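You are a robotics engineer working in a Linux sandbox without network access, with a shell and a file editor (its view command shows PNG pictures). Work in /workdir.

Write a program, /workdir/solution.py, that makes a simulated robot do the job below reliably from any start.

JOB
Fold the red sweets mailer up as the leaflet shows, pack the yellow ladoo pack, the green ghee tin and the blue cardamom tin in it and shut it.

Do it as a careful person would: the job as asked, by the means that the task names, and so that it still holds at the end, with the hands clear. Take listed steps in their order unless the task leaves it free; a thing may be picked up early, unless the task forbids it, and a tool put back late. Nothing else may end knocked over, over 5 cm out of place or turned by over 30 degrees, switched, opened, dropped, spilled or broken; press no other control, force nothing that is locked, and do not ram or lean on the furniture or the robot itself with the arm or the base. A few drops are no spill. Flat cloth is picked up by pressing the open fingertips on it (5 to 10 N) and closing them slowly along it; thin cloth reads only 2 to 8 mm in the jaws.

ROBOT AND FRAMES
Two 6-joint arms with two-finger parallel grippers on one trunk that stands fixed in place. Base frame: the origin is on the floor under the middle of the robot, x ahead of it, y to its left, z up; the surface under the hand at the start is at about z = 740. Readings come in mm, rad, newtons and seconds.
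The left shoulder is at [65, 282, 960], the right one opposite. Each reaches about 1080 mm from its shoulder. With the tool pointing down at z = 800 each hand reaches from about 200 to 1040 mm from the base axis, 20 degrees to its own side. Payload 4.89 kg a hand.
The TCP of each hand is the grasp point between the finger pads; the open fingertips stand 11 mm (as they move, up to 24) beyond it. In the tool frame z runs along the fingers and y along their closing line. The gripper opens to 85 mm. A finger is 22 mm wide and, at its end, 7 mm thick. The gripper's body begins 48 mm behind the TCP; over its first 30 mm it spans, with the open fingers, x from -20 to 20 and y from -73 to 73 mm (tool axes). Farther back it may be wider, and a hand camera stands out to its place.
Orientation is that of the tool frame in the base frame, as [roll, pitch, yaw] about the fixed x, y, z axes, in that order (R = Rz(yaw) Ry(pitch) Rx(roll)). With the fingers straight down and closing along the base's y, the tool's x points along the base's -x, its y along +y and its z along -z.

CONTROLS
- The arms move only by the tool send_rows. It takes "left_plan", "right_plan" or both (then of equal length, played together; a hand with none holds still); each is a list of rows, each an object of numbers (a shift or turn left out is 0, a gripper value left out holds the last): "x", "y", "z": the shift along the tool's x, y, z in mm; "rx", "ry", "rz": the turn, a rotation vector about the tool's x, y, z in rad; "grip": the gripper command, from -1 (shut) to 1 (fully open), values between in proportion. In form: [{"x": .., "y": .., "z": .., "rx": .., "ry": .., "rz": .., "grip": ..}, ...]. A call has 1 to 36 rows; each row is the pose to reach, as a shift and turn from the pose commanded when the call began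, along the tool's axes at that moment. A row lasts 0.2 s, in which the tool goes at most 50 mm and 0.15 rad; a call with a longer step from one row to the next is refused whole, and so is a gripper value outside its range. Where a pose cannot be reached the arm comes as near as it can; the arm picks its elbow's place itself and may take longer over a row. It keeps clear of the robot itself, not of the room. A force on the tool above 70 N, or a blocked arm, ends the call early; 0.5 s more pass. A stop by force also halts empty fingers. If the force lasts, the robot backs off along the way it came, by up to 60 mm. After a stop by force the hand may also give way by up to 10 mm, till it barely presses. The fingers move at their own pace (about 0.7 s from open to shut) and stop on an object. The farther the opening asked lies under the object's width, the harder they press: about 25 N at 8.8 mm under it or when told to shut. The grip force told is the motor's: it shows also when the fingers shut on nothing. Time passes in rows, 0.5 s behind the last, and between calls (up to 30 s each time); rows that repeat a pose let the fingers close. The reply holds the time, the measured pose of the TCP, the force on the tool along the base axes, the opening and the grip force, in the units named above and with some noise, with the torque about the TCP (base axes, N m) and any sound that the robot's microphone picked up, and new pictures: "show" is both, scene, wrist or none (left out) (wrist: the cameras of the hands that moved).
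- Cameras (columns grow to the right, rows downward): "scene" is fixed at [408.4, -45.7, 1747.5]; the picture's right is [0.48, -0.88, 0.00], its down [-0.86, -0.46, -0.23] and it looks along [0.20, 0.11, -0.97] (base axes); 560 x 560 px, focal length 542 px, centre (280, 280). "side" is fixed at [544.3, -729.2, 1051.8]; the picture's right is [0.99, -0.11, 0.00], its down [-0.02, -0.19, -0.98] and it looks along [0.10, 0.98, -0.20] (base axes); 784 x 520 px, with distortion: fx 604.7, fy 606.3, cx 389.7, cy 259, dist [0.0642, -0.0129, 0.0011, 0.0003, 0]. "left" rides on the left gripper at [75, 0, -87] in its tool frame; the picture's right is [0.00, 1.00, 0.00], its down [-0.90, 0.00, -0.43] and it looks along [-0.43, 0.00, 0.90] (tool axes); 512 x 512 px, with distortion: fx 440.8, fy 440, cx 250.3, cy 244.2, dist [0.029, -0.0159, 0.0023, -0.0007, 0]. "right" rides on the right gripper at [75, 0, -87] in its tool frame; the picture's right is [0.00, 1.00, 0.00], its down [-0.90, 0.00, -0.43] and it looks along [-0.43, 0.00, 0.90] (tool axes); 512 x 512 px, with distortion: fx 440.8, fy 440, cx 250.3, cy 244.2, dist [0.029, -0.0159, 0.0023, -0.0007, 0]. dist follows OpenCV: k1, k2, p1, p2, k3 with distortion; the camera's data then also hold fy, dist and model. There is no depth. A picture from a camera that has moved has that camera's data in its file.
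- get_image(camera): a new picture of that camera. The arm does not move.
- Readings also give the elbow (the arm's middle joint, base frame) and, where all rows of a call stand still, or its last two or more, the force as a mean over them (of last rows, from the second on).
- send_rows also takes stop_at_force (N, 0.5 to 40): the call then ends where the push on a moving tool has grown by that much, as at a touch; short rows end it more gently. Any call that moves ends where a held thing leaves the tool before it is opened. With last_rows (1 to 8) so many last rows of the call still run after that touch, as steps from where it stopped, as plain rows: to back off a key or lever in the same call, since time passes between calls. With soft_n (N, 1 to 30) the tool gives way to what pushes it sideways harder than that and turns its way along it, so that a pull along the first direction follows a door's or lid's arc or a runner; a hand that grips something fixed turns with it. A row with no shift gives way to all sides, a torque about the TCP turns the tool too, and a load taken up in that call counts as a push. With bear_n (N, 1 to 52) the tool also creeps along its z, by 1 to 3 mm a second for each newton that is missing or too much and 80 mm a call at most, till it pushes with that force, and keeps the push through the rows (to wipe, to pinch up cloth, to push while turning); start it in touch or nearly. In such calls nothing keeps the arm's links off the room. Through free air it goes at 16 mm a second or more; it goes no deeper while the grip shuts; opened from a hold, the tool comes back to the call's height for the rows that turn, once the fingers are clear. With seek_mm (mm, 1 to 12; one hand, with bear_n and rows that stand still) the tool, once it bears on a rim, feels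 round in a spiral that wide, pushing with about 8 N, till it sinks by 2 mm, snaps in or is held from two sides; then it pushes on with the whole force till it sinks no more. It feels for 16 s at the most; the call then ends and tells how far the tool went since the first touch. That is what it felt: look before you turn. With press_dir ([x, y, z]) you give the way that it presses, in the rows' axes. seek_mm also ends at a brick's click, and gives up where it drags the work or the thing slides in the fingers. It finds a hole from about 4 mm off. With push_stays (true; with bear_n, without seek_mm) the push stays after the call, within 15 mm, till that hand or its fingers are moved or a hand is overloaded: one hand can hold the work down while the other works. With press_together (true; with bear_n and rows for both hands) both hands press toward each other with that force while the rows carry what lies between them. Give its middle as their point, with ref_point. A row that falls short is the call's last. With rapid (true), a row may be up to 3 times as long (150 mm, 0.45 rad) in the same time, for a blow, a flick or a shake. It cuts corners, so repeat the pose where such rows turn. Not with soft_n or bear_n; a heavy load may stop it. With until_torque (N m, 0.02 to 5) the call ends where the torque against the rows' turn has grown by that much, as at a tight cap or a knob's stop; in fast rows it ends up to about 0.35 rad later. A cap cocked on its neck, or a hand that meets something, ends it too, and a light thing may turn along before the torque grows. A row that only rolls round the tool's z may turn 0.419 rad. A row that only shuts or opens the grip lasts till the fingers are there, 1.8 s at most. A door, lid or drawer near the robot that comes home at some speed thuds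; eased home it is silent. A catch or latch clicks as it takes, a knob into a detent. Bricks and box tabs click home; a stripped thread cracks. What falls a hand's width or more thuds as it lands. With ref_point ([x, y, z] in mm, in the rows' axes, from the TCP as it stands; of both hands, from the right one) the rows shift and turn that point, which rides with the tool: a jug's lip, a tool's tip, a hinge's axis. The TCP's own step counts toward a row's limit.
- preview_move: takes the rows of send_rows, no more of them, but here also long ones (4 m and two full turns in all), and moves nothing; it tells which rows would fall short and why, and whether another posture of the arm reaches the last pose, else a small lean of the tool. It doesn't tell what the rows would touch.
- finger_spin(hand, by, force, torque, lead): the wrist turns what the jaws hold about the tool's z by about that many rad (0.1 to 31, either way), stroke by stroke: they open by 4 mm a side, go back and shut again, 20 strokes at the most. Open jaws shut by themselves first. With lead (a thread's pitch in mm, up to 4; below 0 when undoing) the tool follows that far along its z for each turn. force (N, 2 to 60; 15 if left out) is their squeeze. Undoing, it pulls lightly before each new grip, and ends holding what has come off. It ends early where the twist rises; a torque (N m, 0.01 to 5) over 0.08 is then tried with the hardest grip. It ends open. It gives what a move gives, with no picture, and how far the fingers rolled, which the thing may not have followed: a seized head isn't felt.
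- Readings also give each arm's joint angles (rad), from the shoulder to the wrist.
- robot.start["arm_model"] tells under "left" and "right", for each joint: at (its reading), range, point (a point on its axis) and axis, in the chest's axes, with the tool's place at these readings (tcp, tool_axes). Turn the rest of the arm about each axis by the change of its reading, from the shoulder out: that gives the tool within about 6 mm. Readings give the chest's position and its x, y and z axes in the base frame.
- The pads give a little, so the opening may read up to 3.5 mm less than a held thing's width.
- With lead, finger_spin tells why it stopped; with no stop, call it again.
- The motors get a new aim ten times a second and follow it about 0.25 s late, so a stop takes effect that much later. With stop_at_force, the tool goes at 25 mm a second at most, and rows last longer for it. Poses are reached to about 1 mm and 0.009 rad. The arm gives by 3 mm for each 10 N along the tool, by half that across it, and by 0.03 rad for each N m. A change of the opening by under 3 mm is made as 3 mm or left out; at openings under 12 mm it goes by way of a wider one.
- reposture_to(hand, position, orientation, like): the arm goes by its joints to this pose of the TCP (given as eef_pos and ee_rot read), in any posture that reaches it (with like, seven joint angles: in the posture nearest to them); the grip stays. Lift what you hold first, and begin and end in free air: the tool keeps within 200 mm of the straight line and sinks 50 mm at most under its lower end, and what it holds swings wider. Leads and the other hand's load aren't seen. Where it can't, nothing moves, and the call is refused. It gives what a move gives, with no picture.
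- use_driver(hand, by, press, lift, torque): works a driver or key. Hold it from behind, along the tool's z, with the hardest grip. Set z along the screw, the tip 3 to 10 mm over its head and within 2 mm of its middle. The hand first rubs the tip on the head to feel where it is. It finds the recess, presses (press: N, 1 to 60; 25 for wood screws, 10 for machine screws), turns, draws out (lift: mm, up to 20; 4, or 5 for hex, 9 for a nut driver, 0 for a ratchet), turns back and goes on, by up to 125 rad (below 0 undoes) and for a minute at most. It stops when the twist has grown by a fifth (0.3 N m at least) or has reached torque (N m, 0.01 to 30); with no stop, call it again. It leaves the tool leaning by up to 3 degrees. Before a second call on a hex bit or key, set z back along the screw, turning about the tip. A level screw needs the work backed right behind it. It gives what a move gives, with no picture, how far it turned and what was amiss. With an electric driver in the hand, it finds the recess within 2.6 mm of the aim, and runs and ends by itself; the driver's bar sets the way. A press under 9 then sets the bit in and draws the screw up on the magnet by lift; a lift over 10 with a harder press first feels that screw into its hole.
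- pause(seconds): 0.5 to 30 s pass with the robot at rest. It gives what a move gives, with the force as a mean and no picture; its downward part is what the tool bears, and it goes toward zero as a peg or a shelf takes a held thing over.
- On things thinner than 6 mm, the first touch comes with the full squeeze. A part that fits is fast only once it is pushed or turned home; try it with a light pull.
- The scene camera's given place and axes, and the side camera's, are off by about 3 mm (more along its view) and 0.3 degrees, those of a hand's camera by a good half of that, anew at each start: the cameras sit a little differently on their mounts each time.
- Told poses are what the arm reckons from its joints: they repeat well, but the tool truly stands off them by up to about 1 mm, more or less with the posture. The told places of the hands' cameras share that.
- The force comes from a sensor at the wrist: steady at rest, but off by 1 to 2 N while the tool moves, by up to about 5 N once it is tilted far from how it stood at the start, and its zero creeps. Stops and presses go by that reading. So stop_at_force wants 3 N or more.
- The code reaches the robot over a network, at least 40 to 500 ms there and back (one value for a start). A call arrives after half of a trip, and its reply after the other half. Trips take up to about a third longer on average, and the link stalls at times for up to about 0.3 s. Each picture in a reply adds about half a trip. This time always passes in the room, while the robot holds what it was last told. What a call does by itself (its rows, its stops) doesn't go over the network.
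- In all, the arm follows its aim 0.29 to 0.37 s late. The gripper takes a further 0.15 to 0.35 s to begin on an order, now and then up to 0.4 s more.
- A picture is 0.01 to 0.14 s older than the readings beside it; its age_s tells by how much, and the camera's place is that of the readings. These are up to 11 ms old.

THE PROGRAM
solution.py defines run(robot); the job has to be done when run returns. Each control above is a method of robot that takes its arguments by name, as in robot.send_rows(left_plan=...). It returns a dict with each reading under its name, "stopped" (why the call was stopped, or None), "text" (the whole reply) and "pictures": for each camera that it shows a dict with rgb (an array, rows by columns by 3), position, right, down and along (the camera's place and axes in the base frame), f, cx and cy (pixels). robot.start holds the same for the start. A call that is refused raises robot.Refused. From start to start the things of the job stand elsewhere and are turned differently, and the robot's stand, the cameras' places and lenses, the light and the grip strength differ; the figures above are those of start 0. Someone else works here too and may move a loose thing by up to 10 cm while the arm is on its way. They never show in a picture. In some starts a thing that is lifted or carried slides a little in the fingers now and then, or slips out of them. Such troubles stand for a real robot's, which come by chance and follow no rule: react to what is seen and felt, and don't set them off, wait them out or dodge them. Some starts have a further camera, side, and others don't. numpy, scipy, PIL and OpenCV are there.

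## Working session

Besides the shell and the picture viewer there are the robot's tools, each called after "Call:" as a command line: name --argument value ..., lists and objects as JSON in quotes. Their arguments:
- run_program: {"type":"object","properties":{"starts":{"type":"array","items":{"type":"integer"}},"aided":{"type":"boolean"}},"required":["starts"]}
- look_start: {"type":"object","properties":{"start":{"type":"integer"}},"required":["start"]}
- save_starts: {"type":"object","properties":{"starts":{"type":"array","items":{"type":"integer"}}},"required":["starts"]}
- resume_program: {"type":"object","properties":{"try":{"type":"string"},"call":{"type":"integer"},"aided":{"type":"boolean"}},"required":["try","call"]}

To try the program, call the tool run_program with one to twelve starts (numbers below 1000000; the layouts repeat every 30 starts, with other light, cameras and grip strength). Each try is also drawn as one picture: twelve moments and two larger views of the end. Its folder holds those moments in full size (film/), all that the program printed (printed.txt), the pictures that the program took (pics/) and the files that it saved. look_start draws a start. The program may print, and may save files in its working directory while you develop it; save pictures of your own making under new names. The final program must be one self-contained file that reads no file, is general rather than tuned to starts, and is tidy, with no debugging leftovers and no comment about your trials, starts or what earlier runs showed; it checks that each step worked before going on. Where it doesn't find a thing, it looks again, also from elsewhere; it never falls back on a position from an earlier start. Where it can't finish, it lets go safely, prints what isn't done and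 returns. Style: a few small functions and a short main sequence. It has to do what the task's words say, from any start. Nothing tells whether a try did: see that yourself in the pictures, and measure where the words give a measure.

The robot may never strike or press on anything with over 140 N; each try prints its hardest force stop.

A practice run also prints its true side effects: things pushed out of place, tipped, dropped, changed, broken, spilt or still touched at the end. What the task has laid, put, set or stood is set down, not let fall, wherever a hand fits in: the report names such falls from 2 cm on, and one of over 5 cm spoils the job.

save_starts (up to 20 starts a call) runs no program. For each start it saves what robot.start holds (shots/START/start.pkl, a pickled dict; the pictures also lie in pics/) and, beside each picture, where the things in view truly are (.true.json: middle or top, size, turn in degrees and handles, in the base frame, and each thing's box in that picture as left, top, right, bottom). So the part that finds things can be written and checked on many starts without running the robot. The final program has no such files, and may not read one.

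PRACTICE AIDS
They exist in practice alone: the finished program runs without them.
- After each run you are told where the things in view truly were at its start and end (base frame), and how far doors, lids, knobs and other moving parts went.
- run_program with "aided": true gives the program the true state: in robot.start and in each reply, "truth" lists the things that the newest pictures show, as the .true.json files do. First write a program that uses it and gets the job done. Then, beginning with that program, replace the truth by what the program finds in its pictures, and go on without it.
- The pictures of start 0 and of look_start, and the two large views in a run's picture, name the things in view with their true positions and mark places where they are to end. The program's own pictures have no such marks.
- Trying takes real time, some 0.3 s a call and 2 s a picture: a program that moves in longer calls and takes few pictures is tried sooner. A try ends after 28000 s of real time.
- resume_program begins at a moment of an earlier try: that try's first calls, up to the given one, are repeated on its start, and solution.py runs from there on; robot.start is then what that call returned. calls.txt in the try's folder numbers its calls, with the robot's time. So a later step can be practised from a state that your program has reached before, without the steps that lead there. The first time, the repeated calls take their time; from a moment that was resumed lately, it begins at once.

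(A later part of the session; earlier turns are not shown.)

```bash
cd /workdir && cat src/b_see.py
```

```text
# ---------------------------------------------------------------- seeing

BOARD_HALF = np.array([220, 340])
RED, YELLOW = -0.28, 0.42        # limits on View.green
GRID = np.stack(np.broadcast_arrays(*np.ix_(np.arange(100, 1150, 3.0), np.arange(-600, 750, 3.0)), BOARD), -1)
# The left half of the flat blank's outline, from the front wall round to the tuck flap.
BLANK = np.array([(-122, 0), (-122, 90), (-119.5, 92), (-117.5, 119.5), (-103.5, 144.5), (-60, 144.5), (-60, 156), (-55.7, 158),
                  (-52.7, 223.6), (52.7, 223.6), (55.7, 158), (60, 156), (60, 144.5), (103.5, 144.5), (117.5, 119.5), (119.5, 90),
                  (124, 87), (129.5, 100), (147, 119), (172, 135.3), (210, 135.3), (229, 82), (237, 82), (237, 76.7), (274, 76.7),
                  (286, 70.5), (292.5, 57), (292.5, 0)])


def outline(corners, height, sides=(1, -1)):
    """Points along one half of an outline and its mirror image: rows of X, Y, height and outward normal."""
    rows = [(*(a + (b - a) * t), height, *unit((a[1] - b[1], b[0] - a[0])))
            for a, b in zip(corners, corners[1:]) for n in [np.linalg.norm(b - a)] for t in np.arange(2, n - 1, 3) / n]
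    return np.vstack([np.array(rows) * (1, s, 1, 1, s) for s in sides])


FLAT = outline(BLANK, 3)
SIDE_FLAP = {s: outline(BLANK[7:11], 3, [s]) for s in HAND}
TRAY = outline(np.array([(-60.5, 16), (-60.5, 94.7), (55, 94.7)]), 65)


class View:
    """A picture of a hand's camera, as two colour contrasts that don't depend on brightness."""

    def __init__(self, picture, mount):
        self.picture, self.mount = picture, mount
        r, g, b = np.log(cv2.GaussianBlur(picture["rgb"].astype("f4"), (0, 0), 0.8) + 3).transpose(2, 0, 1)
        self.green, self.warm, self.tint = 2 * g - r - b, r - b, r - g
        self.clear = np.ones(g.shape, bool)
        self.clear[295:, :135] = self.clear[295:, 375:] = False     # the open fingers
        self.red = red = (self.green < RED).astype("u1")
        self.to_edge = np.where(red, 0.5 - cv2.distanceTransform(red, cv2.DIST_L2, 0),
                                cv2.distanceTransform(1 - red, cv2.DIST_L2, 0) - 0.5)

    def pixels(self, points):
        cam = self.picture
        ray = (points - cam["position"]) @ np.array([cam["right"], cam["down"], cam["along"]]).T
        ray = ray + self.mount[:3] + np.cross(self.mount[3:] / 1000, ray)
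        x, y = ray[..., 0] / ray[..., 2], ray[..., 1] / ray[..., 2]
        k1, k2, p1, p2, k3 = cam["dist"]
        r2 = np.minimum(x * x + y * y, 1)
        gain = 1 + r2 * (k1 + r2 * (k2 + r2 * k3))
        x, y = x * gain + 2 * p1 * x * y + p2 * (r2 + 2 * x * x), y * gain + p1 * (r2 + 2 * y * y) + 2 * p2 * x * y
        return np.stack([cam["f"] * x + cam["cx"], cam["fy"] * y + cam["cy"]], -1)

    def on_level(self, pixels, z):
        """Roughly where the rays of some pixels meet a level."""
        cam = self.picture
        rays = (pixels - (cam["cx"], cam["cy"])) / cam["f"] @ [cam["right"], cam["down"]] + cam["along"]
        return cam["position"][:2] + rays[:, :2] / rays[:, 2:] * (z - cam["position"][2])

    def at(self, image, points, outside=0.0):
        """The values of an image of this view where it shows some points."""
        u, v = np.moveaxis(self.pixels(points), -1, 0)
        return map_coordinates(np.where(self.clear, image, outside).astype(float), [v, u], order=1, cval=outside)


def best_match(chart, corners, yaws):
    """The frame at which a polygon best parts a chart over GRID into positive inside and negative outside."""
    best = -np.inf, None
    for yaw in yaws:
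        turned = corners @ turn(Z, yaw)[:2, :2].T / 3
        low = np.floor(turned.min(0)) - 6
        shape = np.zeros((turned.max(0) - low + 7).astype(int), "u1")
        cv2.fillPoly(shape, [np.round(turned - low).astype(int)[:, ::-1]], 1)
        band = np.ones((11, 11), "u1")
        model = 2.0 * shape - cv2.dilate(shape, band) - cv2.erode(shape, band)
        score = cv2.matchTemplate(chart.astype("f4"), (model / abs(model).sum()).astype("f4"), cv2.TM_CCORR)
        spot = np.unravel_index(score.argmax(), score.shape)
        best = max(best, (score.max(), Frame(GRID[tuple((spot - low).astype(int))], yaw)), key=lambda b: b[0])
    return best


def find_blank(views):
    chart = np.sign(sum(v.at(np.sign(RED - v.green), GRID) for v in views))
    score, box = best_match(chart, np.vstack([BLANK, BLANK[::-1] * (1, -1)]), range(-180, 180, 3))
    log("blank", score * 100)
    return fit_mailer(views, box, FLAT) if score > 0.5 else None


def find_board(views):
    """The board is the paler one of the two woods."""
    chart = 0
    for v in views:
        wood = v.at((v.green > -0.1) & (v.green < 0.33) & (v.warm > 0.15), GRID) > 0.99
        tint = v.at(v.tint, GRID) * wood
        around = cv2.blur(tint, (21, 21)) / (cv2.blur(1.0 * wood, (21, 21)) + 1e-6)
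        chart = chart + np.clip((around - tint) * wood * 25, -1, 1)
    score, board = best_match(chart, BOARD_HALF * [(1, 1), (1, -1), (-1, -1), (-1, 1)], range(-12, 13))
    log("board", score * 100)
    return board if score > 0.1 else None


def fit_mailer(views, guess, edges, calibrate=False):
    """Fit the mailer's frame to the borders of red in some views; None if too little of it fits.

    With calibrate, the views are of one camera, and its mount is corrected too."""
    def misses(values, scale):
        box = Frame((*values[:2], BOARD), values[2])
        if calibrate:
            views[0].mount[:] = values[3:]
        off = np.concatenate([v.at(v.to_edge, box.world(p)) for v, p in zip(views, points)])
        return np.concatenate([np.tanh(off / scale) * scale, values[3:]])

    points, normals = [], []
    for v in views:
        facing = ((guess.local(v.picture["position"])[:2] - edges[:, :2]) * edges[:, 3:]).sum(1) > 0
        rim = np.column_stack([edges[:, :2], np.where(facing, 0, edges[:, 2])])
        shown = v.at(v.clear, guess.world(rim)) > 0.5
        points.append(rim[shown])
        normals += list(edges[shown, 3:])
    values = np.array([*guess.origin[:2], guess.yaw] + [0.0] * 6 * calibrate)
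    for scale in (15, 5, 1.5):
        values = least_squares(misses, values, args=(scale,)).x
    fits = abs(misses(values, 15)[:len(normals)]) < 1.5
    log("fit", fits.mean() * 100, (np.array(normals)[fits] ** 2).sum(0))
    found = fits.mean() > 0.35 and (np.array(normals)[fits] ** 2).sum(0).min() > 15
    return Frame((*values[:2], BOARD), values[2]) if found else None


# A thing to pack: its size, whether it is a tin, its place in the tray and the side of the hand camera there.
Good = namedtuple("Good", "name size round place camera")
GOODS = (Good("yellow ladoo pack", np.array([88, 46, 36]), False, (3, -3, 3), -X),
         Good("green ghee tin", np.array([46, 46, 36]), True, (0, 48.5, 3), -Y),
         Good("blue cardamom tin", np.array([40, 40, 30]), True, (0, -51.5, 3), -Y))
Solid = namedtuple("Solid", "middle axes")
AROUND = np.array([(cos(a), sin(a)) for a in range(0, 360, 10)])


def silhouette(view, board, good):
    """The patch of a good's colour and size on or near the board: its hull in pixels, its middle and its turn."""
    if "blue" in good.name:      # its label and its bare lid are both cooler than the board
        on_board = board.world([(x, y, 0) for x in range(-210, 220, 10) for y in range(-330, 340, 10)])
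        green, warm = view.at(view.green, on_board, 9), view.at(view.warm, on_board)
        colour = view.warm < np.median(np.append(warm[(green > -0.1) & (green < 0.33)], 0.4)) - 0.12
    else:
        colour = view.green > YELLOW
    mask = cv2.morphologyEx((colour & view.clear).astype("u1"), cv2.MORPH_OPEN, np.ones((3, 3), "u1"))
    near = int(4 * view.picture["f"] / (view.picture["position"][2] - BOARD)) * 2 + 1
    mask = cv2.morphologyEx(mask, cv2.MORPH_CLOSE, np.ones((near, near), "u1"))
    for patch in sorted(cv2.findContours(mask, cv2.RETR_EXTERNAL, cv2.CHAIN_APPROX_SIMPLE)[0], key=cv2.contourArea)[::-1]:
        hull = cv2.convexHull(patch)[:, 0]
        middle, (a, b), yaw = cv2.minAreaRect(view.on_level(hull, BOARD + 22).astype("f4"))
        if (0.8 < max(a, b) / good.size[0] < 1.55 and 0.75 < min(a, b) / good.size[2] < 2.1
                and (abs(board.local((*middle, BOARD))[:2]) < BOARD_HALF + 130).all()):
            return hull, np.array([*middle, BOARD + good.size[2] / 2]), yaw + 90 * (b > a)
    return None


def fit_good(views, board, good):
    """Fit a good's shape to its silhouettes in two views; None if they don't show one and the same thing."""
    seen = [silhouette(v, board, good) for v in views]
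    if not all(seen):
        return None
    rim = AROUND if good.round else [(1, 1), (1, -1), (-1, 1), (-1, -1)]
    shape = np.array([(x, y, z) for x, y in rim for z in (1, -1)]) * good.size / 2
    extent = lambda pixels: (pixels @ AROUND.T).max(0)
    _, middle, yaw = seen[-1]

    def fit(roll, free):
        def solid(values):
            shift, spin = np.split(values * free, 2)
            return Solid(middle + shift, Rotation.from_rotvec(spin / 50).as_matrix() @ turn(Z, yaw) @ turn(X, roll))

        def misses(values):
            points = solid(values).middle + shape @ solid(values).axes.T
            off = np.concatenate([extent(v.pixels(points)) - extent(s[0]) - 1.3 for v, s in zip(views, seen)])
            return np.append(np.where(off > 0, off / 2, off), values / 30)      # shade and glare only shrink a silhouette

        best = least_squares(misses, np.zeros(6), loss="soft_l1")
        return np.abs(best.fun).mean(), solid(best.x)

    miss, (middle, axes) = min([fit(0, (1, 1, 0, 0, 0, 1))] + [(m + 0.8, s) for m, s in (fit(r, 1) for r in (0, -30, 30, 90))],
                               key=lambda f: f[0])
    up = axes[2, 2]
    if good.round and abs(up) < 0.5:      # it lies on its side, and its lid is warmer than its label
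        ends = [middle + good.size[0] / 2 * Z + end * axes[:, 2] * np.arange(5, 14)[:, None] for end in (1, -1)]
        up = np.subtract(*(sum(v.at(v.tint, end).mean() for v in views) for end in ends))
    log("good", miss * 10, middle, np.degrees(np.arccos(min(1, abs(axes[2, 2])))))
    return Solid(middle, axes if up > 0 else axes @ turn(X, 180)) if miss < 4 else None
```

```bash
cd /workdir && cat src/c_place.py src/d_fold.py
```

```text
# ---------------------------------------------------------------- laying the blank square

SHOULDER = {s: np.array([60, s * 420]) for s in HAND}


def overhead(side, place, height):
    """The pose in which a hand's camera looks straight down on a place."""
    return Pose(np.array([place[0], place[1] + 31 * side, BOARD + height - 111]), tool_axes(-side * Y, side * Y, 25), OPEN)


def survey(arms, find, name):
    """Look down on the table with both hands' cameras, from more places if need be, till a thing is found."""
    for x, y in ((590, 50), (520, 150), (660, 100)):
        arms.hop({s: overhead(s, (x, y + 190 * s), 580) for s in HAND}, wait=2)
        if found := find([arms.look(s) for s in HAND]):
            return found
    raise GiveUp(f"the {name} was not found")


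def calibrate(arms, box):
    """Correct the mounts of both hands' cameras by three views each of the flat blank. Returns its frame."""
    views = {s: [] for s in HAND}
    for x, y, camera in ((30, 170, -Y), (0, 150, -X), (0, 230, Y)):
        arms.hop({s: box.pose((x, s * y, 170), tool_axes(camera * (1, s, 1)), OPEN) for s in HAND}, wait=2)
        for s in HAND:
            views[s].append(arms.look(s))
    return fit_mailer(views[LEFT], box, FLAT, calibrate=True) and fit_mailer(views[RIGHT], box, FLAT, calibrate=True)


def between(start, end, part):
    """The blank's frame part of the way from one place to another, turning about its middle."""
    yaw = start.yaw + part * wrap(end.yaw - start.yaw)
    middle = (1 - part) * start.world(60 * X) + part * end.world(60 * X)
    return Frame(middle - turn(Z, yaw) @ (60 * X), yaw)


def plan_stroke(start, end):
    """Choose how far to slide the blank in one go, and in which corner of its outline the left fingertip goes."""
    def worth(stroke):
        way, corner = stroke
        tips = {s: np.array([box.world(s * corner * (71, 149, 0))[:2] for box in way]) for s in HAND}
        reach = max(np.linalg.norm(tips[s] - SHOULDER[s], axis=1).max() for s in HAND)
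        apart = min(np.linalg.norm(tips[s] + t * (SHOULDER[s] - tips[s]) - tips[-s], axis=1).min()
                    for s in HAND for t in np.linspace(0, 1, 20))
        swing = way[-1].yaw - start.yaw
        on_ears = corner[0] * corner[1] * swing < -5      # the tips would only glance along the ears' ends
        part = (abs(swing) + np.linalg.norm(way[-1].origin - start.origin)) / 100
        return part * (0.3 if on_ears else 1) - reach / 1e4 - max(0, reach - 905, 70 - apart, abs(swing) - 65)

    ways = [[between(start, end, p) for p in np.linspace(0, part, 13)] for part in (1, 0.75, 0.5, 0.35, 0.2)]
    return max(((way, np.array([x, y, 0])) for way in ways for x in (1, -1) for y in (1, -1)), key=worth)


def slide_blank(arms, start, end):
    """Catch the flat blank between two fingertips in opposite corners of its outline, and slide it toward a place."""
    way, corner = plan_stroke(start, end)
    log("corner", corner, way[0].yaw, way[-1].yaw)
    axes = tool_axes(-X if cos(way[6].yaw) > 0 else X)

    def at(box, side, play=1.5, z=0.3):
        return box.pose(side * corner * (71 + play, 149.2 + play, 0) + z * Z, axes)

    arms.hop({s: at(start, s, 9, 12) for s in HAND}, wait=2)
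    arms.move({s: [at(start, s, 9)] * 2 + [at(start, s)] for s in HAND}, step=5, wait=1)
    tell("caught")
    arms.move({s: [at(box, s) for box in way] for s in HAND}, wait=2)
    tell("slid")
    arms.travel({s: [at(way[-1], s, 5), at(way[-1], s, 5, 40)] for s in HAND}, step=15, wait=0)


def lay_square(arms, board):
    """Bring the blank, lid away from the robot, to where both hands reach all its flaps. Returns its frame."""
    far = np.interp(board.origin[0], (524, 684), (0, 1))
    x = board.origin[0] - 62 - 18 * far
    place = Frame((x, min(board.origin[1] + 80, x / 2), BOARD), 8 * far)
    box = survey(arms, find_blank, "mailer")
    make_room(arms, board, [between(box, place, part).world(SWEPT) for part in np.linspace(0, 1, 13)] + [place.world(WORK_ZONE)])
    for _ in range(8):
        if np.linalg.norm(box.origin - place.origin) > 12 or abs(wrap(box.yaw - place.yaw)) > 4:
            slide_blank(arms, box, place)
        elif box := calibrate(arms, box):
            return box
        box = survey(arms, find_blank, "mailer")
    raise GiveUp("the blank can't be laid square")


# ---------------------------------------------------------------- folding the tray

# A panel that lies flat: the hand that raises it, its outward direction, a point of its crease,
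# its length from there, and the push that grips its free edge.
Flap = namedtuple("Flap", "hand out crease length push")
FRONT_WALL = Flap(RIGHT, -X, np.array([-59, -28, 0]), 63, 11.5)
BACK_EAR = {s: Flap(s, s * Y, np.array([83, s * 90, 0]), 54.5, 5) for s in HAND}
SIDE_WALL = {s: Flap(s, s * Y, np.array([0, s * 161, 0]), 62.4, 5) for s in HAND}
HOOK = 44.0          # opening of a hand that works with its outer finger alone


def hold(arms, box, side, spot, lean=20, force=28, height=3):
    """Press the mailer on the board with one hand's shut fingertips, and leave the hand there."""
    axes = tool_axes(side * Y, side * Y, lean)
    arms.hop({side: box.pose((*spot, height + 12), axes)}, wait=2)
    idle = arms.force(side)
    if not arms.touch(side, -16 * Z, 4, step=2.5):
        raise GiveUp("the mailer's floor is not where it was seen")
    arms.bear(side, -Z, force, wait=4, push_stays=True)
    slack = (arms.force(side) - idle) * (1, 1, 0) / STIFFNESS
    arms.bear(side, -Z, force, [shifted(arms.aim[side], slack)], wait=3, push_stays=True)


def retire(arms, box, *sides):
    """Lift hands straight up, then park them on their own sides."""
    arms.hop({s: box.pose((0, s * 230, 170), tool_axes(s * Y), arms.aim[s].gap, fingertip(OPEN)) for s in sides}, wait=0)


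def sight(arms, box, side, edges=None):
    """Measure the mailer from a hand's own side, by some edges or else by its flat side flap. Returns its frame and the view."""
    retire(arms, box, side)
    for x, y in ((0, 230), (-30, 250), (20, 270)):
        arms.travel({side: [box.pose((x, side * y, 170), tool_axes(side * Y), OPEN)]}, wait=3)
        view = arms.look(side)
        keep(box, [view])
        if seen := fit_mailer([view], box, SIDE_FLAP[side] if edges is None else edges):
            compare(seen)
            return seen, view
    raise GiveUp("the mailer is no longer where it was")


def behind(box, flap, angle, lean, depth=0.0, beyond=0.0):
    """The half-open hand with its outer finger's pad behind a flap, the tip a depth past the flap's free edge."""
    axes = tool_axes(-X if flap.out[1] else flap.hand * Y, flap.out, lean)
    ray, back = flap.out * cos(angle) + Z * sin(angle), flap.out * sin(angle) - Z * cos(angle)
    edge = flap.crease + 1.5 * (Z + back) + ray * (flap.length + beyond)
    return box.pose(edge + depth * (axes[:, 2] if angle + lean < 90 else -ray), axes, HOOK,
                    fingertip(HOOK, np.sign(axes[:, 1] @ flap.out)))


def loosen(arms, box, flap, angle=28):
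    """Lift a flat flap by the friction of a pad on its edge, so that it stays a little off the board.

    Returns how far the edge and the board were felt from where they were seen."""
    side, inward = flap.hand, -box.R @ flap.out
    arms.hop({side: shifted(behind(box, flap, 0, 8, beyond=4), 3 * Z)}, wait=3)
    idle = arms.force(side)
    arms.lean_on(side, -Z, 1.8, idle, first=3.5)
    push = arms.lean_on(side, inward, flap.push + 1, idle, first=6)
    offset = arms.aim[side].p - behind(box, flap, 0, 8).p
    felt = np.clip(offset - inward * push / STIFFNESS + 0.5 * Z, -3, 3)
    log("loosen", push, box.R.T @ offset)
    arms.move({side: [shifted(behind(box, flap, a, 8, beyond=-a * flap.push / 250), offset) for a in np.linspace(0, angle, 9)[1:]]}, step=6, wait=1)
    tell("lifted")
    arms.travel({side: [shifted(arms.aim[side], -16 * inward)]}, wait=0)
    return felt


def fold_over(arms, box, flap, end, lean=24):
    """Loosen a flat flap, get a finger under it and fold it to an angle."""
    side, felt = flap.hand, loosen(arms, box, flap)
    arms.move({side: [shifted(behind(box, flap, 0, lean, beyond=6), felt + 2.6 * Z)]}, step=12, wait=1)
    tell("loose")
    arc = [shifted(behind(box, flap, a, lean, np.clip(a / 5 + 3, 5, 13), -0.7), felt)
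           for a in np.linspace(8, end, 22)]
    arms.move({side: arc[:6]}, step=12, wait=1)
    tell("hooked")
    arms.move({side: arc[6:]}, step=12, wait=2)
    tell("folded")
    arms.move({side: arc[-3:6:-2] + [shifted(arc[7], box.R @ flap.out * 15)]}, step=30)


def fold_front_ear(arms, box, side, wall=72):
    """Sweep one finger round an ear of the raised front wall, and squeeze the ear against the wall."""
    up, inner = -X * cos(wall) + Z * sin(wall), X * sin(wall) + Z * cos(wall)

    def at(depth, y, height=26, gap=36):
        point = -59 * X + 1.5 * Z + depth * inner + side * y * Y + height * up
        return box.pose(point, tool_axes(side * Y, -X, np.interp(y, (105, 140), (90 - wall, 0))), gap)

    def round_ear(a):
        reach, finger = np.interp(a, (0, 45, 80), (40, 36, 25)), np.interp(a, (70, 110), (13, 0))
        return at(reach * sin(a) - 1.5 * cos(a) - finger - 18, 101 + reach * cos(a) + 1.5 * sin(a))

    sweep = [round_ear(a) for a in range(-10, 151, 10)] + [at(-8, 60)]
    arms.hop({side: at(-62, 141, 42)}, wait=0)
    arms.move({side: sweep[:7]}, step=12, wait=1)
    tell("50")
    arms.move({side: sweep[7:]}, step=12, wait=1)
    tell("swept")
    arms.move({side: [at(2, 58, gap=20), at(2, 58, gap=7)]}, wait=3)
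    tell("squeezed")
    arms.move({side: [at(2, 58, gap=20)] * 2 + sweep[:7:-1]}, step=20)


def check_pinch(arms, name, *sides):
    log("gap", *[arms.pose(s).gap for s in sides])
    tell("pinched")
    if min(arms.pose(s).gap for s in sides) < 1.5:
        raise GiveUp(f"the fingers missed the {name}")


def raise_back_wall(arms, box):
    """Pinch the left back ear, swing the wall up by it and press the ear on the floor."""
    def at(angle, gap):
        spot = np.array([59, 90, 1.5]) + turn(Y, -angle) @ np.array([44, 0, 34])
        return box.pose(spot, tool_axes(-X, X, 58 - angle), gap, part=np.zeros(3))

    arms.hop({LEFT: shifted(at(0, 40), 45 * Z)}, wait=0)
    arms.move({LEFT: [at(0, 40)]}, step=15, wait=1)
    arms.move({LEFT: [at(0, 0)]}, wait=3)
    check_pinch(arms, "left back ear", LEFT)
    arms.move({LEFT: [at(a, 0) for a in range(6, 46, 6)]}, wait=1)
    tell("42")
    arms.move({LEFT: [at(a, 0) for a in (*range(48, 91, 6), 92)]}, wait=1)
    tell("90")
    arms.lean_on(LEFT, -Z, 22, arms.force(LEFT), first=3)


def tilt_lid_back(arms, box, angle=55):
    """Push the upright lid back, out of the way of the side walls and the goods."""
    axes = tool_axes(-Y, -X, 28)
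    arc = [box.pose((46 + 92 * sin(a), 15, 66 + 92 * cos(a) + 8 * sin(a)), axes) for a in np.linspace(-12, angle, 9)]
    arms.hop({RIGHT: arc[0]}, arc[0].p[2] + 10 - BOARD, wait=0)
    arms.move({RIGHT: arc}, step=20, wait=1)
    tell("tilted")
    arms.move({RIGHT: arc[-2:0:-2]}, step=40)


def press_ears(arms, box, side, gap=22):
    """Draw the front wall upright by its ear, and hold both walls by the two ears of one side."""
    def at(wall):
        spot = np.array([-59, side * 88, 1.5]) + turn(Y, wall) @ np.array([-50, 0, 44.5])
        return box.pose(spot + (gap / 2 + 4.7) * X, tool_axes(side * Y), gap)

    arms.hop({side: shifted(at(62), 9 * Z)}, wait=2)
    if not arms.touch(side, -16 * Z, 3, step=2.5):
        raise GiveUp("the front ear is not where it was seen")
    tell("on ear")
    arms.bear(side, -Z, 8, wait=3)
    sunk = (arms.aim[side].p - at(62).p) * Z
    arms.bear(side, -Z, 8, [shifted(at(a), sunk) for a in (*range(64, 92, 2), 93)], wait=3)
    tell("drawn")
    arms.bear(side, -Z, 26, wait=5, push_stays=True)
    log("ears at", box.local(arms.pose(side).p) - Z * fingertip(gap)[2])


def let_go(arms, side, gap=24, back=45):
    """Open the jaws and draw the hand back along its fingers."""
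    opened = arms.pose(side)._replace(gap=gap)
    arms.move({side: [opened]}, wait=3)
    arms.travel({side: [shifted(opened, -back * opened.R[:, 2])]}, wait=0)


def stand_wall(arms, box, side):
    """Turn a side wall's inner half up, pinch it and carry the wall upright by it."""
    flap = SIDE_WALL[side]
    ray = lambda angle: flap.out * cos(angle) + Z * sin(angle)
    felt = loosen(arms, box, flap, 50)
    arms.move({side: [shifted(behind(box, flap, 0, 24, beyond=6), felt + 2.6 * Z)]}, step=12, wait=1)
    tell("loose")

    def at(outer, gap=0.0, grip=33):
        inner = 66 + 0.45 * (outer - 10)
        spot = 93.2 * flap.out + 1.5 * Z + 63 * ray(outer) + 6.9 * ray(0.63 * outer + 0.37 * inner) + grip * ray(inner)
        return shifted(box.pose(spot, tool_axes(-X, flap.out, 90 - inner), gap), felt)

    arms.move({side: [shifted(behind(box, flap, a, 24, a / 3 + 3, -0.7), felt) for a in range(10, 61, 10)]}, step=12, wait=1)
    tell("hooked")
    arms.move({side: [at(10, 24, 37), at(10, 0, 37)]}, step=12, wait=4)
    check_pinch(arms, "side wall", side)
    arms.move({side: [at(a) for a in range(16, 47, 6)]}, wait=1)
    tell("45")
    arms.move({side: [at(a) for a in range(52, 89, 6)]}, wait=1)
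    tell("87")
    arms.move({side: [at(a) for a in (76, 64, 52)]}, wait=1)
    let_go(arms, side, 30, 40)


def roll_wall(arms, box, side, halfway=None):
    """Turn the inner half of a standing side wall over the ears and down into the tray."""
    def at(y, z, lean=20, gap=62):
        return box.pose((8, side * y, z), tool_axes(-X, side * Y, lean), gap, fingertip(gap, -side))

    def over(angle, *hand):
        y = 92 - 7 * sin(angle / 3) - 44 * sin(angle) + 1.5 * cos(angle) + 5 * (angle < 90)
        return at(y, 64.5 + 7 * cos(angle / 3) + 44 * cos(angle) + 1.5 * sin(angle), *hand)

    arms.hop({side: at(185, 92)}, 165, wait=0)
    arms.move({side: [at(140, 98), at(115, 108)] + [over(a) for a in range(0, 71, 10)]}, step=15, wait=1)
    tell("70")
    if halfway:
        halfway()
    down = [over(*hand) for hand in ((80,), (90, 20, 56), (100, 20, 54), (110, 18, 52), (120, 15, 48), (130, 12, 43), (140, 8, 38))]
    arms.move({side: down + [at(56, 22, 0, 39.5), at(51, 6.5, 0, 44)]}, step=8, wait=1)
    tell("low")


def lock_wall(arms, box, side):
    """Pinch the foot of a rolled side wall over its slots, and press on its ridge with the palm till its tabs click home."""
    def at(gap, lean=0, z=6.5):
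        return box.pose((8 + lean * 0.45, side * (95 - max(gap, 10)), z + 11 * sin(lean)), tool_axes(-X, -X, lean), gap, fingertip(max(gap, 10), -side))

    clicks = arms.clicks
    arms.move({side: [at(gap) for gap in (37, 30, 23, 16) for _ in range(3)] + [at(16, 0, 13), at(16, 0, 13), at(0, 0, 13)]}, wait=4)
    log("pinch", arms.pose(side).gap, arms.reply[HAND[side] + "_grasp_force"])
    tell("pinched")
    for z in (8, 3, -2):
        arms.move({side: [at(0, 0, z)]}, step=2, wait=2)
        log(z, box.local(arms.pose(side).p) - box.local(at(0, 0, 0).p), arms.pose(side).gap, arms.clicks - clicks)
        tell("down")
    arms.move({side: [at(0, 0, 4)] + [at(17, 0, 4)] * 4 + [at(17, 0, 12), at(17, 45, 20), at(17, 45, 20)]}, wait=1)
    tell("leaned")
    arms.move({side: [at(0, 45, 20)]}, wait=4)
    log("pinch", arms.pose(side).gap, arms.reply[HAND[side] + "_grasp_force"])
    tell("pinched")
    for force in (20, 35, 50):
        arms.bear(side, -Z, force, wait=6)
        log("ridge", box.local(arms.pose(side).p) - box.local(at(0, 45, 0).p), arms.pose(side).gap, arms.clicks - clicks)
        tell("pressed")
        if arms.clicks >= clicks + 2:
            break
    else:
        raise GiveUp(f"the {HAND[side]} wall is not locked")
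    let_go(arms, side, 22, 70)
    tell("let go")


def ease(arms, side, by=4.5):
    """Lift a pressing hand a little, by its measured place."""
    goal, slack = arms.pose(side).p[2] + by, arms.force(side)[2] / 4
    while (miss := goal - arms.pose(side).p[2]) > 0.5:
        arms.move({side: [shifted(arms.aim[side], (min(miss, 2) + slack) * Z)]}, step=3, wait=2)
        slack = 0
        log("ease", miss, arms.force(side))


def fold_flap(arms, box, side, name, spot, fold):
    """Fold a flap, again if need be, till a spot that it covered no longer shows red. Returns the mailer's frame."""
    for _ in range(3):
        fold(box)
        box, view = sight(arms, box, side)
        if view.at(view.red, box.world([spot]))[0] < 0.5:
            return box
    raise GiveUp(f"the {name} doesn't stay folded")


def fold_ears(arms, box, side):
    box = fold_flap(arms, box, side, "front ear", (-68, side * 128, 30), lambda box: fold_front_ear(arms, box, side))
    return fold_flap(arms, box, side, "back ear", (83, side * 125, 3), lambda box: fold_over(arms, box, BACK_EAR[side], 170))


def fold_ends(arms, box):
    """Raise the front and back walls and turn their ears in. The right hand is left holding them by the right ears."""
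    hold(arms, box, LEFT, (35, 14), 28)
    box, _ = sight(arms, box, RIGHT)
    box = fold_flap(arms, box, RIGHT, "front wall", (-114, -28, 3), lambda box: fold_over(arms, box, FRONT_WALL, 142))
    box = fold_ears(arms, box, RIGHT)
    retire(arms, box, LEFT)
    hold(arms, box, RIGHT, (30, -25))
    box = fold_ears(arms, sight(arms, box, LEFT)[0], LEFT)
    hold(arms, box, RIGHT, (-8, -30), 15)
    raise_back_wall(arms, sight(arms, box, LEFT)[0])
    tilt_lid_back(arms, box)
    press_ears(arms, sight(arms, box, RIGHT)[0], RIGHT)
    let_go(arms, LEFT)
    return sight(arms, box, LEFT)[0]


def fold_sides(arms, box):
    """Roll both side walls over the ears and lock them. Returns the tray's frame."""
    stand_wall(arms, box, LEFT)
    roll_wall(arms, box, LEFT, lambda: ease(arms, RIGHT))
    lock_wall(arms, box, LEFT)
    retire(arms, box, LEFT, RIGHT)
    hold(arms, box, LEFT, (0, 26), 19)
    box, _ = sight(arms, box, RIGHT)
    stand_wall(arms, box, RIGHT)
    roll_wall(arms, box, RIGHT)
    lock_wall(arms, box, RIGHT)
    retire(arms, box, LEFT, RIGHT)
    return sight(arms, box, RIGHT, TRAY)[0]
```

```bash
cd /workdir && cat src/e_pack.py src/f_lid.py dev/m5.py dev/dbg.py
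```

```text
# ---------------------------------------------------------------- moving the goods

# In the mailer's frame: what the blank covers as it slides, with a margin, and where the right hand works on it.
SWEPT = np.array([(x, s * y, 0) for s in HAND for x, y in ((-150, 165), (-75, 255), (75, 255), (235, 165), (325, 95))[::s]])
WORK_ZONE = np.array([(-215, 300, 0), (-215, -60, 0), (-175, -175, 0), (-70, -235, 0), (-40, -325, 0), (40, -325, 0),
                      (70, -250, 0), (125, -250, 0), (135, -195, 0), (330, -195, 0), (330, 300, 0)])


def spot_goods(arms, board, goods):
    """Look down on the board's right end, from more places if need be, till some goods are seen. Returns their places by name."""
    spots = {}
    for x, y in ((0, -350), (-40, -480), (60, -250), (-80, -250)):
        arms.hop({RIGHT: overhead(RIGHT, board.world((x, y, 0)), 500)}, wait=2)
        view = arms.look(RIGHT)
        spots = {good.name: seen[1][:2] for good in goods if (seen := silhouette(view, board, good))} | spots
        if len(spots) == len(goods):
            return spots
    raise GiveUp("the " + " and the ".join(good.name for good in goods if good.name not in spots) + " can't be seen")


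def locate(arms, board, good):
    """Measure how a good stands or lies, by two close views."""
    for _ in range(3):
        spot, views = spot_goods(arms, board, [good])[good.name], []
        for camera in (-X, -Y):
            arms.hop({RIGHT: Pose(np.array([*spot, BOARD + 110]), tool_axes(camera), OPEN)}, 110, wait=2)
            views.append(arms.look(RIGHT))
        keep(good, views)
        if seen := fit_good(views, board, good):
            return seen
    raise GiveUp(f"the {good.name} can't be made out")


def holds(arms, good):
    return -3.2 < arms.pose(RIGHT).gap - good.size[1] < 4


def take(arms, good, seen):
    """Grip a good by its top. Returns where its middle is in the hand, and the hand's lean against it; None if it was missed."""
    up, width = seen.axes[:, 2], good.size[1]
    tilt, toward = np.degrees(np.arccos(min(up[2], 1))), unit(up * (1, 1, 0) + 1e-6 * Y)
    camera = -toward if good.round else turn(np.cross(toward, Z), tilt) @ seen.axes[:, 0]
    axes = tool_axes(camera * (-1 if camera[0] > 0 and tilt < 60 else 1), toward, min(tilt, 60))
    middle = fingertip(width) - (good.size[2] / 2 - 17 + 7 * (tilt > 60)) * Z
    above = Pose(seen.middle - axes @ (middle + 40 * Z), axes, width + 16)
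    arms.hop({RIGHT: above}, 110)
    if not arms.touch(RIGHT, 40 * axes[:, 2], 5, step=5):
        arms.move({RIGHT: [arms.aim[RIGHT]._replace(gap=width - 5)]}, wait=3)
        log("gap", arms.pose(RIGHT).gap)
        if holds(arms, good):
            return middle, turn(Y, min(0, 60 - tilt))
        arms.move({RIGHT: [arms.aim[RIGHT]._replace(gap=width + 16)]}, wait=3)
    arms.travel({RIGHT: [above]})
    return None


def put(arms, good, held, frame, place):
    """Stand the held good on a place of a frame, by touch, and open the jaws. False if it was lost on the way."""
    middle, lean = held
    down = frame.pose(place + good.size[2] / 2 * Z, tool_axes(good.camera) @ lean, good.size[1] - 5, middle)
    arms.hop({RIGHT: shifted(down, 55 * Z)})
    tell("over")
    if not holds(arms, good):
        return False
    arms.move({RIGHT: [shifted(down, 20 * Z)]}, wait=1)
    arms.touch(RIGHT, -28 * Z, 3, step=3)
    log("down", arms.pose(RIGHT).p - down.p, arms.force(RIGHT))
    let_go(arms, RIGHT, good.size[1] + 7, 40)
    tell("put")
    return True


def clearance(spot, zones):
    return min(-cv2.pointPolygonTest(zone[:, :2].astype("f4"), tuple(map(float, spot)), True) for zone in zones)


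def radius(good):
    return good.size[0] / 2 if good.round else np.hypot(*good.size[:2]) / 2


def park(arms, board, good, others, zones):
    """Stand a good on the nearest place of the board that is clear of the others and of some zones."""
    spots = spot_goods(arms, board, others)

    def cost(place):
        spot = board.world(place)[:2]
        room = min([clearance(spot, zones) - 8] + [np.linalg.norm(spot - spots[g.name]) - radius(g) - 35 for g in others])
        return np.linalg.norm(spot - seen.middle[:2]) + 100 * max(0, radius(good) - room, np.linalg.norm(spot - SHOULDER[RIGHT]) - 860)

    half = BOARD_HALF - good.size[:2] / 2 - 12
    places = [np.array([x, y, 0]) for x in np.linspace(-half[0], half[0], 37) for y in np.linspace(-half[1], 0, 31)]
    for _ in range(4):
        seen = locate(arms, board, good)
        if (held := take(arms, good, seen)) and put(arms, good, held, board, min(places, key=cost)):
            return
    raise GiveUp(f"the {good.name} can't be taken")


def make_room(arms, board, zones):
    """Move the goods out of some zones."""
    spots = spot_goods(arms, board, GOODS)
    for good in GOODS:
        log("room", clearance(spots[good.name], zones) - radius(good))
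        if clearance(spots[good.name], zones) < radius(good):
            park(arms, board, good, [g for g in GOODS if g is not good], zones)


def pack(arms, board, box, good, others):
    """Stand a good at its place in the tray. Returns the tray's frame."""
    top = np.column_stack([AROUND * good.size[:2] / 3, np.full(len(AROUND), good.size[2])]) + good.place
    for _ in range(5):
        seen = locate(arms, board, good)
        if seen.axes[2, 2] < cos(8):
            park(arms, board, good, others, [box.world(WORK_ZONE)])
        elif held := take(arms, good, seen):
            past_wing = box.pose((-15, -215, CLEAR), tool_axes(good.camera), good.size[1] - 5, np.zeros(3))
            arms.hop({RIGHT: past_wing}, wait=0)
            put(arms, good, held, box, good.place)
            box, view = sight(arms, box, RIGHT, TRAY)
            log("covered", view.at(view.red, box.world(top)).mean() * 100)
            if view.at(view.red, box.world(top)).mean() < 0.7:
                return box
    raise GiveUp(f"the {good.name} is not packed")


# ---------------------------------------------------------------- shutting the lid

def on_lid(lid, point):
    """A point given for the upright lid (X outward, Z from its crease), with the lid turned forward by an angle."""
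    return np.array([59.5, 0, 64.5]) + turn(Y, -lid) @ point


def at_wing(box, side, wing=0, lid=0, gap=0.0, off=0):
    """The hand at the outer corner of a wing, or a distance off it."""
    ray = turn(Z, side * wing) @ (side * Y)
    axes = turn(Y, -lid) @ tool_axes(ray, ray, 22)
    return box.pose(on_lid(lid, side * 82 * Y + 42 * ray + 73 * Z) - off * axes[:, 2], axes, gap)


def take_wings(arms, box, lid):
    """Pinch both wings of a lid that leans at about an angle, and set the lid upright by them."""
    def astride(side, off):
        return shifted(at_wing(box, side, gap=70, off=off), -box.R @ X * 82 * sin(lid))

    arms.travel({s: [shifted(astride(s, 50), box.R @ Y * s * 50), astride(s, 50)] for s in HAND}, wait=0)
    arms.move({s: [astride(s, 0)] + [at_wing(box, s, gap=16)] * 3 for s in HAND}, step=12, wait=1)
    arms.move({s: [at_wing(box, s)] for s in HAND}, wait=4)
    check_pinch(arms, "wings", LEFT, RIGHT)


def leave_wing(arms, box, side, wing, lid):
    arms.move({side: [at_wing(box, side, wing, lid, 14)]}, wait=3)
    off = at_wing(box, side, wing, lid, 14, 32)
    arms.travel({side: [off, off, shifted(off, box.R @ Y * side * 75)]}, step=25, wait=0)


def crease_tuck(arms, box, lid=-20):
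    """Pinch the tuck flap and turn it forward about its crease."""
    def at(tuck, gap=0.0, height=35):
        spot = on_lid(lid, 114.6 * Z + turn(Y, -tuck) @ (15 * Y + height * Z))
        return box.pose(spot, turn(Y, -lid - tuck) @ tool_axes(Y), gap)

    above = at(0, 80, 75)
    arms.hop({LEFT: above}, above.p[2] - BOARD, wait=0)
    arms.move({LEFT: [at(0, 80)]}, step=20, wait=1)
    arms.move({LEFT: [at(0)]}, wait=4)
    check_pinch(arms, "tuck flap", LEFT)
    arms.move({LEFT: [at(a) for a in range(8, 105, 8)]}, step=15, wait=2)
    tell("104")
    arms.move({LEFT: [at(a) for a in range(96, 47, -8)] + [at(48, 30)] * 4 + [at(48, 30, 85)]}, step=15)
    tell("off")
    retire(arms, box, LEFT)


def sink_wings(arms, box):
    """Roll both pinched wings in, and lower the lid by them till they are inside the side walls."""
    arms.move({s: [at_wing(box, s, a) for a in range(8, 97, 8)] for s in HAND}, wait=2)
    tell("rolled")
    arms.move({s: [at_wing(box, s, 96, a) for a in range(6, 43, 6)] for s in HAND}, wait=2)
    tell("sunk")


def tuck_in(arms, box):
    """Take the lid over from the wings, steer the tuck flap behind the front wall and press the lid home."""
    def astride(lid, tuck, gap=None):
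        top = on_lid(lid, np.array([1.5, -20, 86]))
        chord = top - on_lid(lid, 114.6 * Z + turn(Y, -tuck) @ np.array([1.5, -20, 30]))
        lean, gap = (0, gap) if gap else (np.degrees(np.arctan2(chord[2], chord[0])), np.linalg.norm(chord))
        axes = tool_axes(-Y, -X, lean)
        return box.pose(top, axes, gap, fingertip(gap, np.sign(axes[0, 1])))

    def backstop(x, y, z):
        return box.pose((x, y, z), tool_axes(Y, X + Y, 30))

    leave_wing(arms, box, RIGHT, 96, 42)
    tell("R off")
    arms.hop({RIGHT: shifted(astride(42, 50), 15 * Z)}, 200, wait=0)
    arms.move({RIGHT: [astride(42, 50)]}, wait=1)
    tell("R on top")
    leave_wing(arms, box, LEFT, 96, 42)
    tell("L off")
    arms.move({RIGHT: [astride(48, 54), astride(54, 60)]})
    arms.travel({LEFT: [backstop(90, 190, 110), backstop(85, 20, 45)]}, step=30, wait=0)
    arms.move({LEFT: [backstop(70, 10, 45)]}, wait=1)
    tell("backstop")
    arms.move({RIGHT: [astride(54, a) for a in range(66, 127, 6)]}, wait=2)
    tell("114")
    arms.move({RIGHT: [astride(a, 126) for a in (58, 62, 66, 70)]}, wait=2)
    tell("70")
    arms.move({RIGHT: [astride(70, 90), astride(72, 60), astride(74, 0, 62)]}, wait=1)
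    tell("open")
    arms.move({RIGHT: [astride(a, 0, 62) for a in (78, 82, 86)]}, step=5, wait=1)
    tell("86")
    arms.bear(RIGHT, -Z, 12, wait=8)
    tell("home")


def slide_tray(arms, start, end):
    """Pinch the tray's left wall and slide it to a place."""
    at = lambda box, gap, z=52: box.pose((-10, 89.7, z), tool_axes(), gap)
    arms.hop({LEFT: at(start, 30)})
    arms.move({LEFT: [at(start, 7)]}, wait=3)
    check_pinch(arms, "left wall", LEFT)
    arms.move({LEFT: [at(end, 7)]}, wait=2)
    tell("slid")
    let_go(arms, LEFT, 30, 30)


def shut_lid(arms, box):
    """Bring the tray between the arms, fold the lid's flaps and shut it."""
    place = Frame((555, 120, BOARD), 0)
    retire(arms, place, RIGHT)
    slide_tray(arms, sight(arms, box, LEFT, TRAY)[0], place)
    box, _ = sight(arms, place, LEFT, TRAY)
    crease_tuck(arms, box)
    box, _ = sight(arms, box, LEFT, TRAY)
    take_wings(arms, box, -18)
    sink_wings(arms, box)
    tuck_in(arms, box)
    retire(arms, box, LEFT, RIGHT)


def run(robot):
    arms = begin(robot)
    try:
        board = survey(arms, find_board, "board")
        box = lay_square(arms, board); out('== square', arms.reply['t'])
        box = fold_ends(arms, box); out('== ends', arms.reply['t'])
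        box = fold_sides(arms, box); out('== sides', arms.reply['t'])
        for k, good in enumerate(GOODS):
            box = pack(arms, board, box, good, GOODS[k + 1:]); out('== packed', arms.reply['t'])
        shut_lid(arms, box)
        tell('end', ('scene', 'left', 'right'))
    except GiveUp as why:
        print("not done:", why); tell('gave up')
    finally:
        dump()


# ---- debug
import os
import pickle
DBG = {}; CAMS = ('scene',); KEPT = []
def out(*a):
    if DBG.get('print'): return print(*a)
    with open('log.txt', 'a') as f: print(*a, file=f)
def keep(what, views):
    KEPT.append(dict(n=DBG['arms'].robot.n, what=what.name if hasattr(what, 'name') else (what.origin, what.yaw), pics=[v.picture for v in views], mount=views[0].mount.copy(), truth=DBG.get('last')))
def compare(box):
    m = (DBG.get('last') or {}).get('M')
    out('   [%d] Frame((%.1f,%.1f,752),%.2f)' % (DBG['arms'].robot.n, *box.origin[:2], box.yaw), 'error' if m else '', *(np.round([*(box.origin[:2] - m['centre'][:2]), wrap(box.yaw - m['yaw'] - 90)], 1) if m else ()))
def dump():
    out('mounts', {s: np.round(m, 2).tolist() for s, m in DBG['arms'].mount.items()})
    pickle.dump(KEPT, open('kept.pkl', 'wb'))
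def log(*a):
    out('  ', *[np.round(x, 1).tolist() if isinstance(x, (np.ndarray, float, np.floating)) else x for x in a])
def truth(r):
    return {t['name'].replace('red sweets mailer', 'M').strip(): t for t in r.get('truth', [])}
class Spy:
    def __init__(s, robot): s.r = robot; s.n = 0; s.start = robot.start; s.Refused = getattr(robot, 'Refused', Exception)
    def __getattr__(s, name):
        f = getattr(s.r, name)
        def g(**k):
            r = f(**k); s.n += 1
            if name == 'get_image': DBG['last'] = truth(r)
            extra = [l for l in r.get('text', '').split('\n') if l and not l.startswith(('t:', 'left_', 'right_', 'chest', 'left joints', 'right joints', 'truth', 'stops so far'))]
            if extra and name != 'get_image' and not DBG.get('quiet') and not (len(extra) == 1 and 'as much as was asked' in extra[0]): out(f'   msg[{s.n}]:', ' | '.join(extra)[:260])
            if 'passed its limit' in str(r.get('stopped')): raise GiveUp('force stop')
            return r
        return g
def tell(label, cams=None):
    arms = DBG['arms']
    if DBG.get('quiet'): return out(f'[{arms.robot.n}] {label}')
    T = {}
    for c in cams or CAMS: T.update(truth(arms.robot.get_image(camera=c)))
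    DBG['T'] = T
    ang = ' '.join(f"{''.join(w[0] for w in n.split()[1:]) if n != 'M lid' else 'lid'}={t['now']:.{DBG.get('digits', 0)}f}" for n, t in sorted(T.items()) if 'now' in t and abs(t['now']) > 1.5)
    if DBG.get('only'): ang = ' '.join(a for a in ang.split() if a.split('=')[0] in DBG['only'])
    m = T.get('M', {})
    hs = ' '.join(f"{HAND[h][0].upper()}{np.round(arms.force(h), 0).astype(int).tolist()}" for h in HAND).replace(', ', ',')
    out(f"[{arms.robot.n}] {label}: M{[int(v) for v in m.get('centre', [])]} y{m.get('yaw')} t{m.get('tilt')} {ang} | {hs}".replace(', ', ','))
def begin(robot, first=0):
    arms = Arms(Spy(robot)); arms.robot.n = first; DBG['arms'] = arms; return arms
def true_box(cams=None):
    if 'box' in DBG: return DBG['box']
    tell('box', cams); m = DBG['M'] = DBG['T'].get('M') or DBG['M']; return Frame((*m['centre'][:2], 752), m['yaw'] + 90)
```

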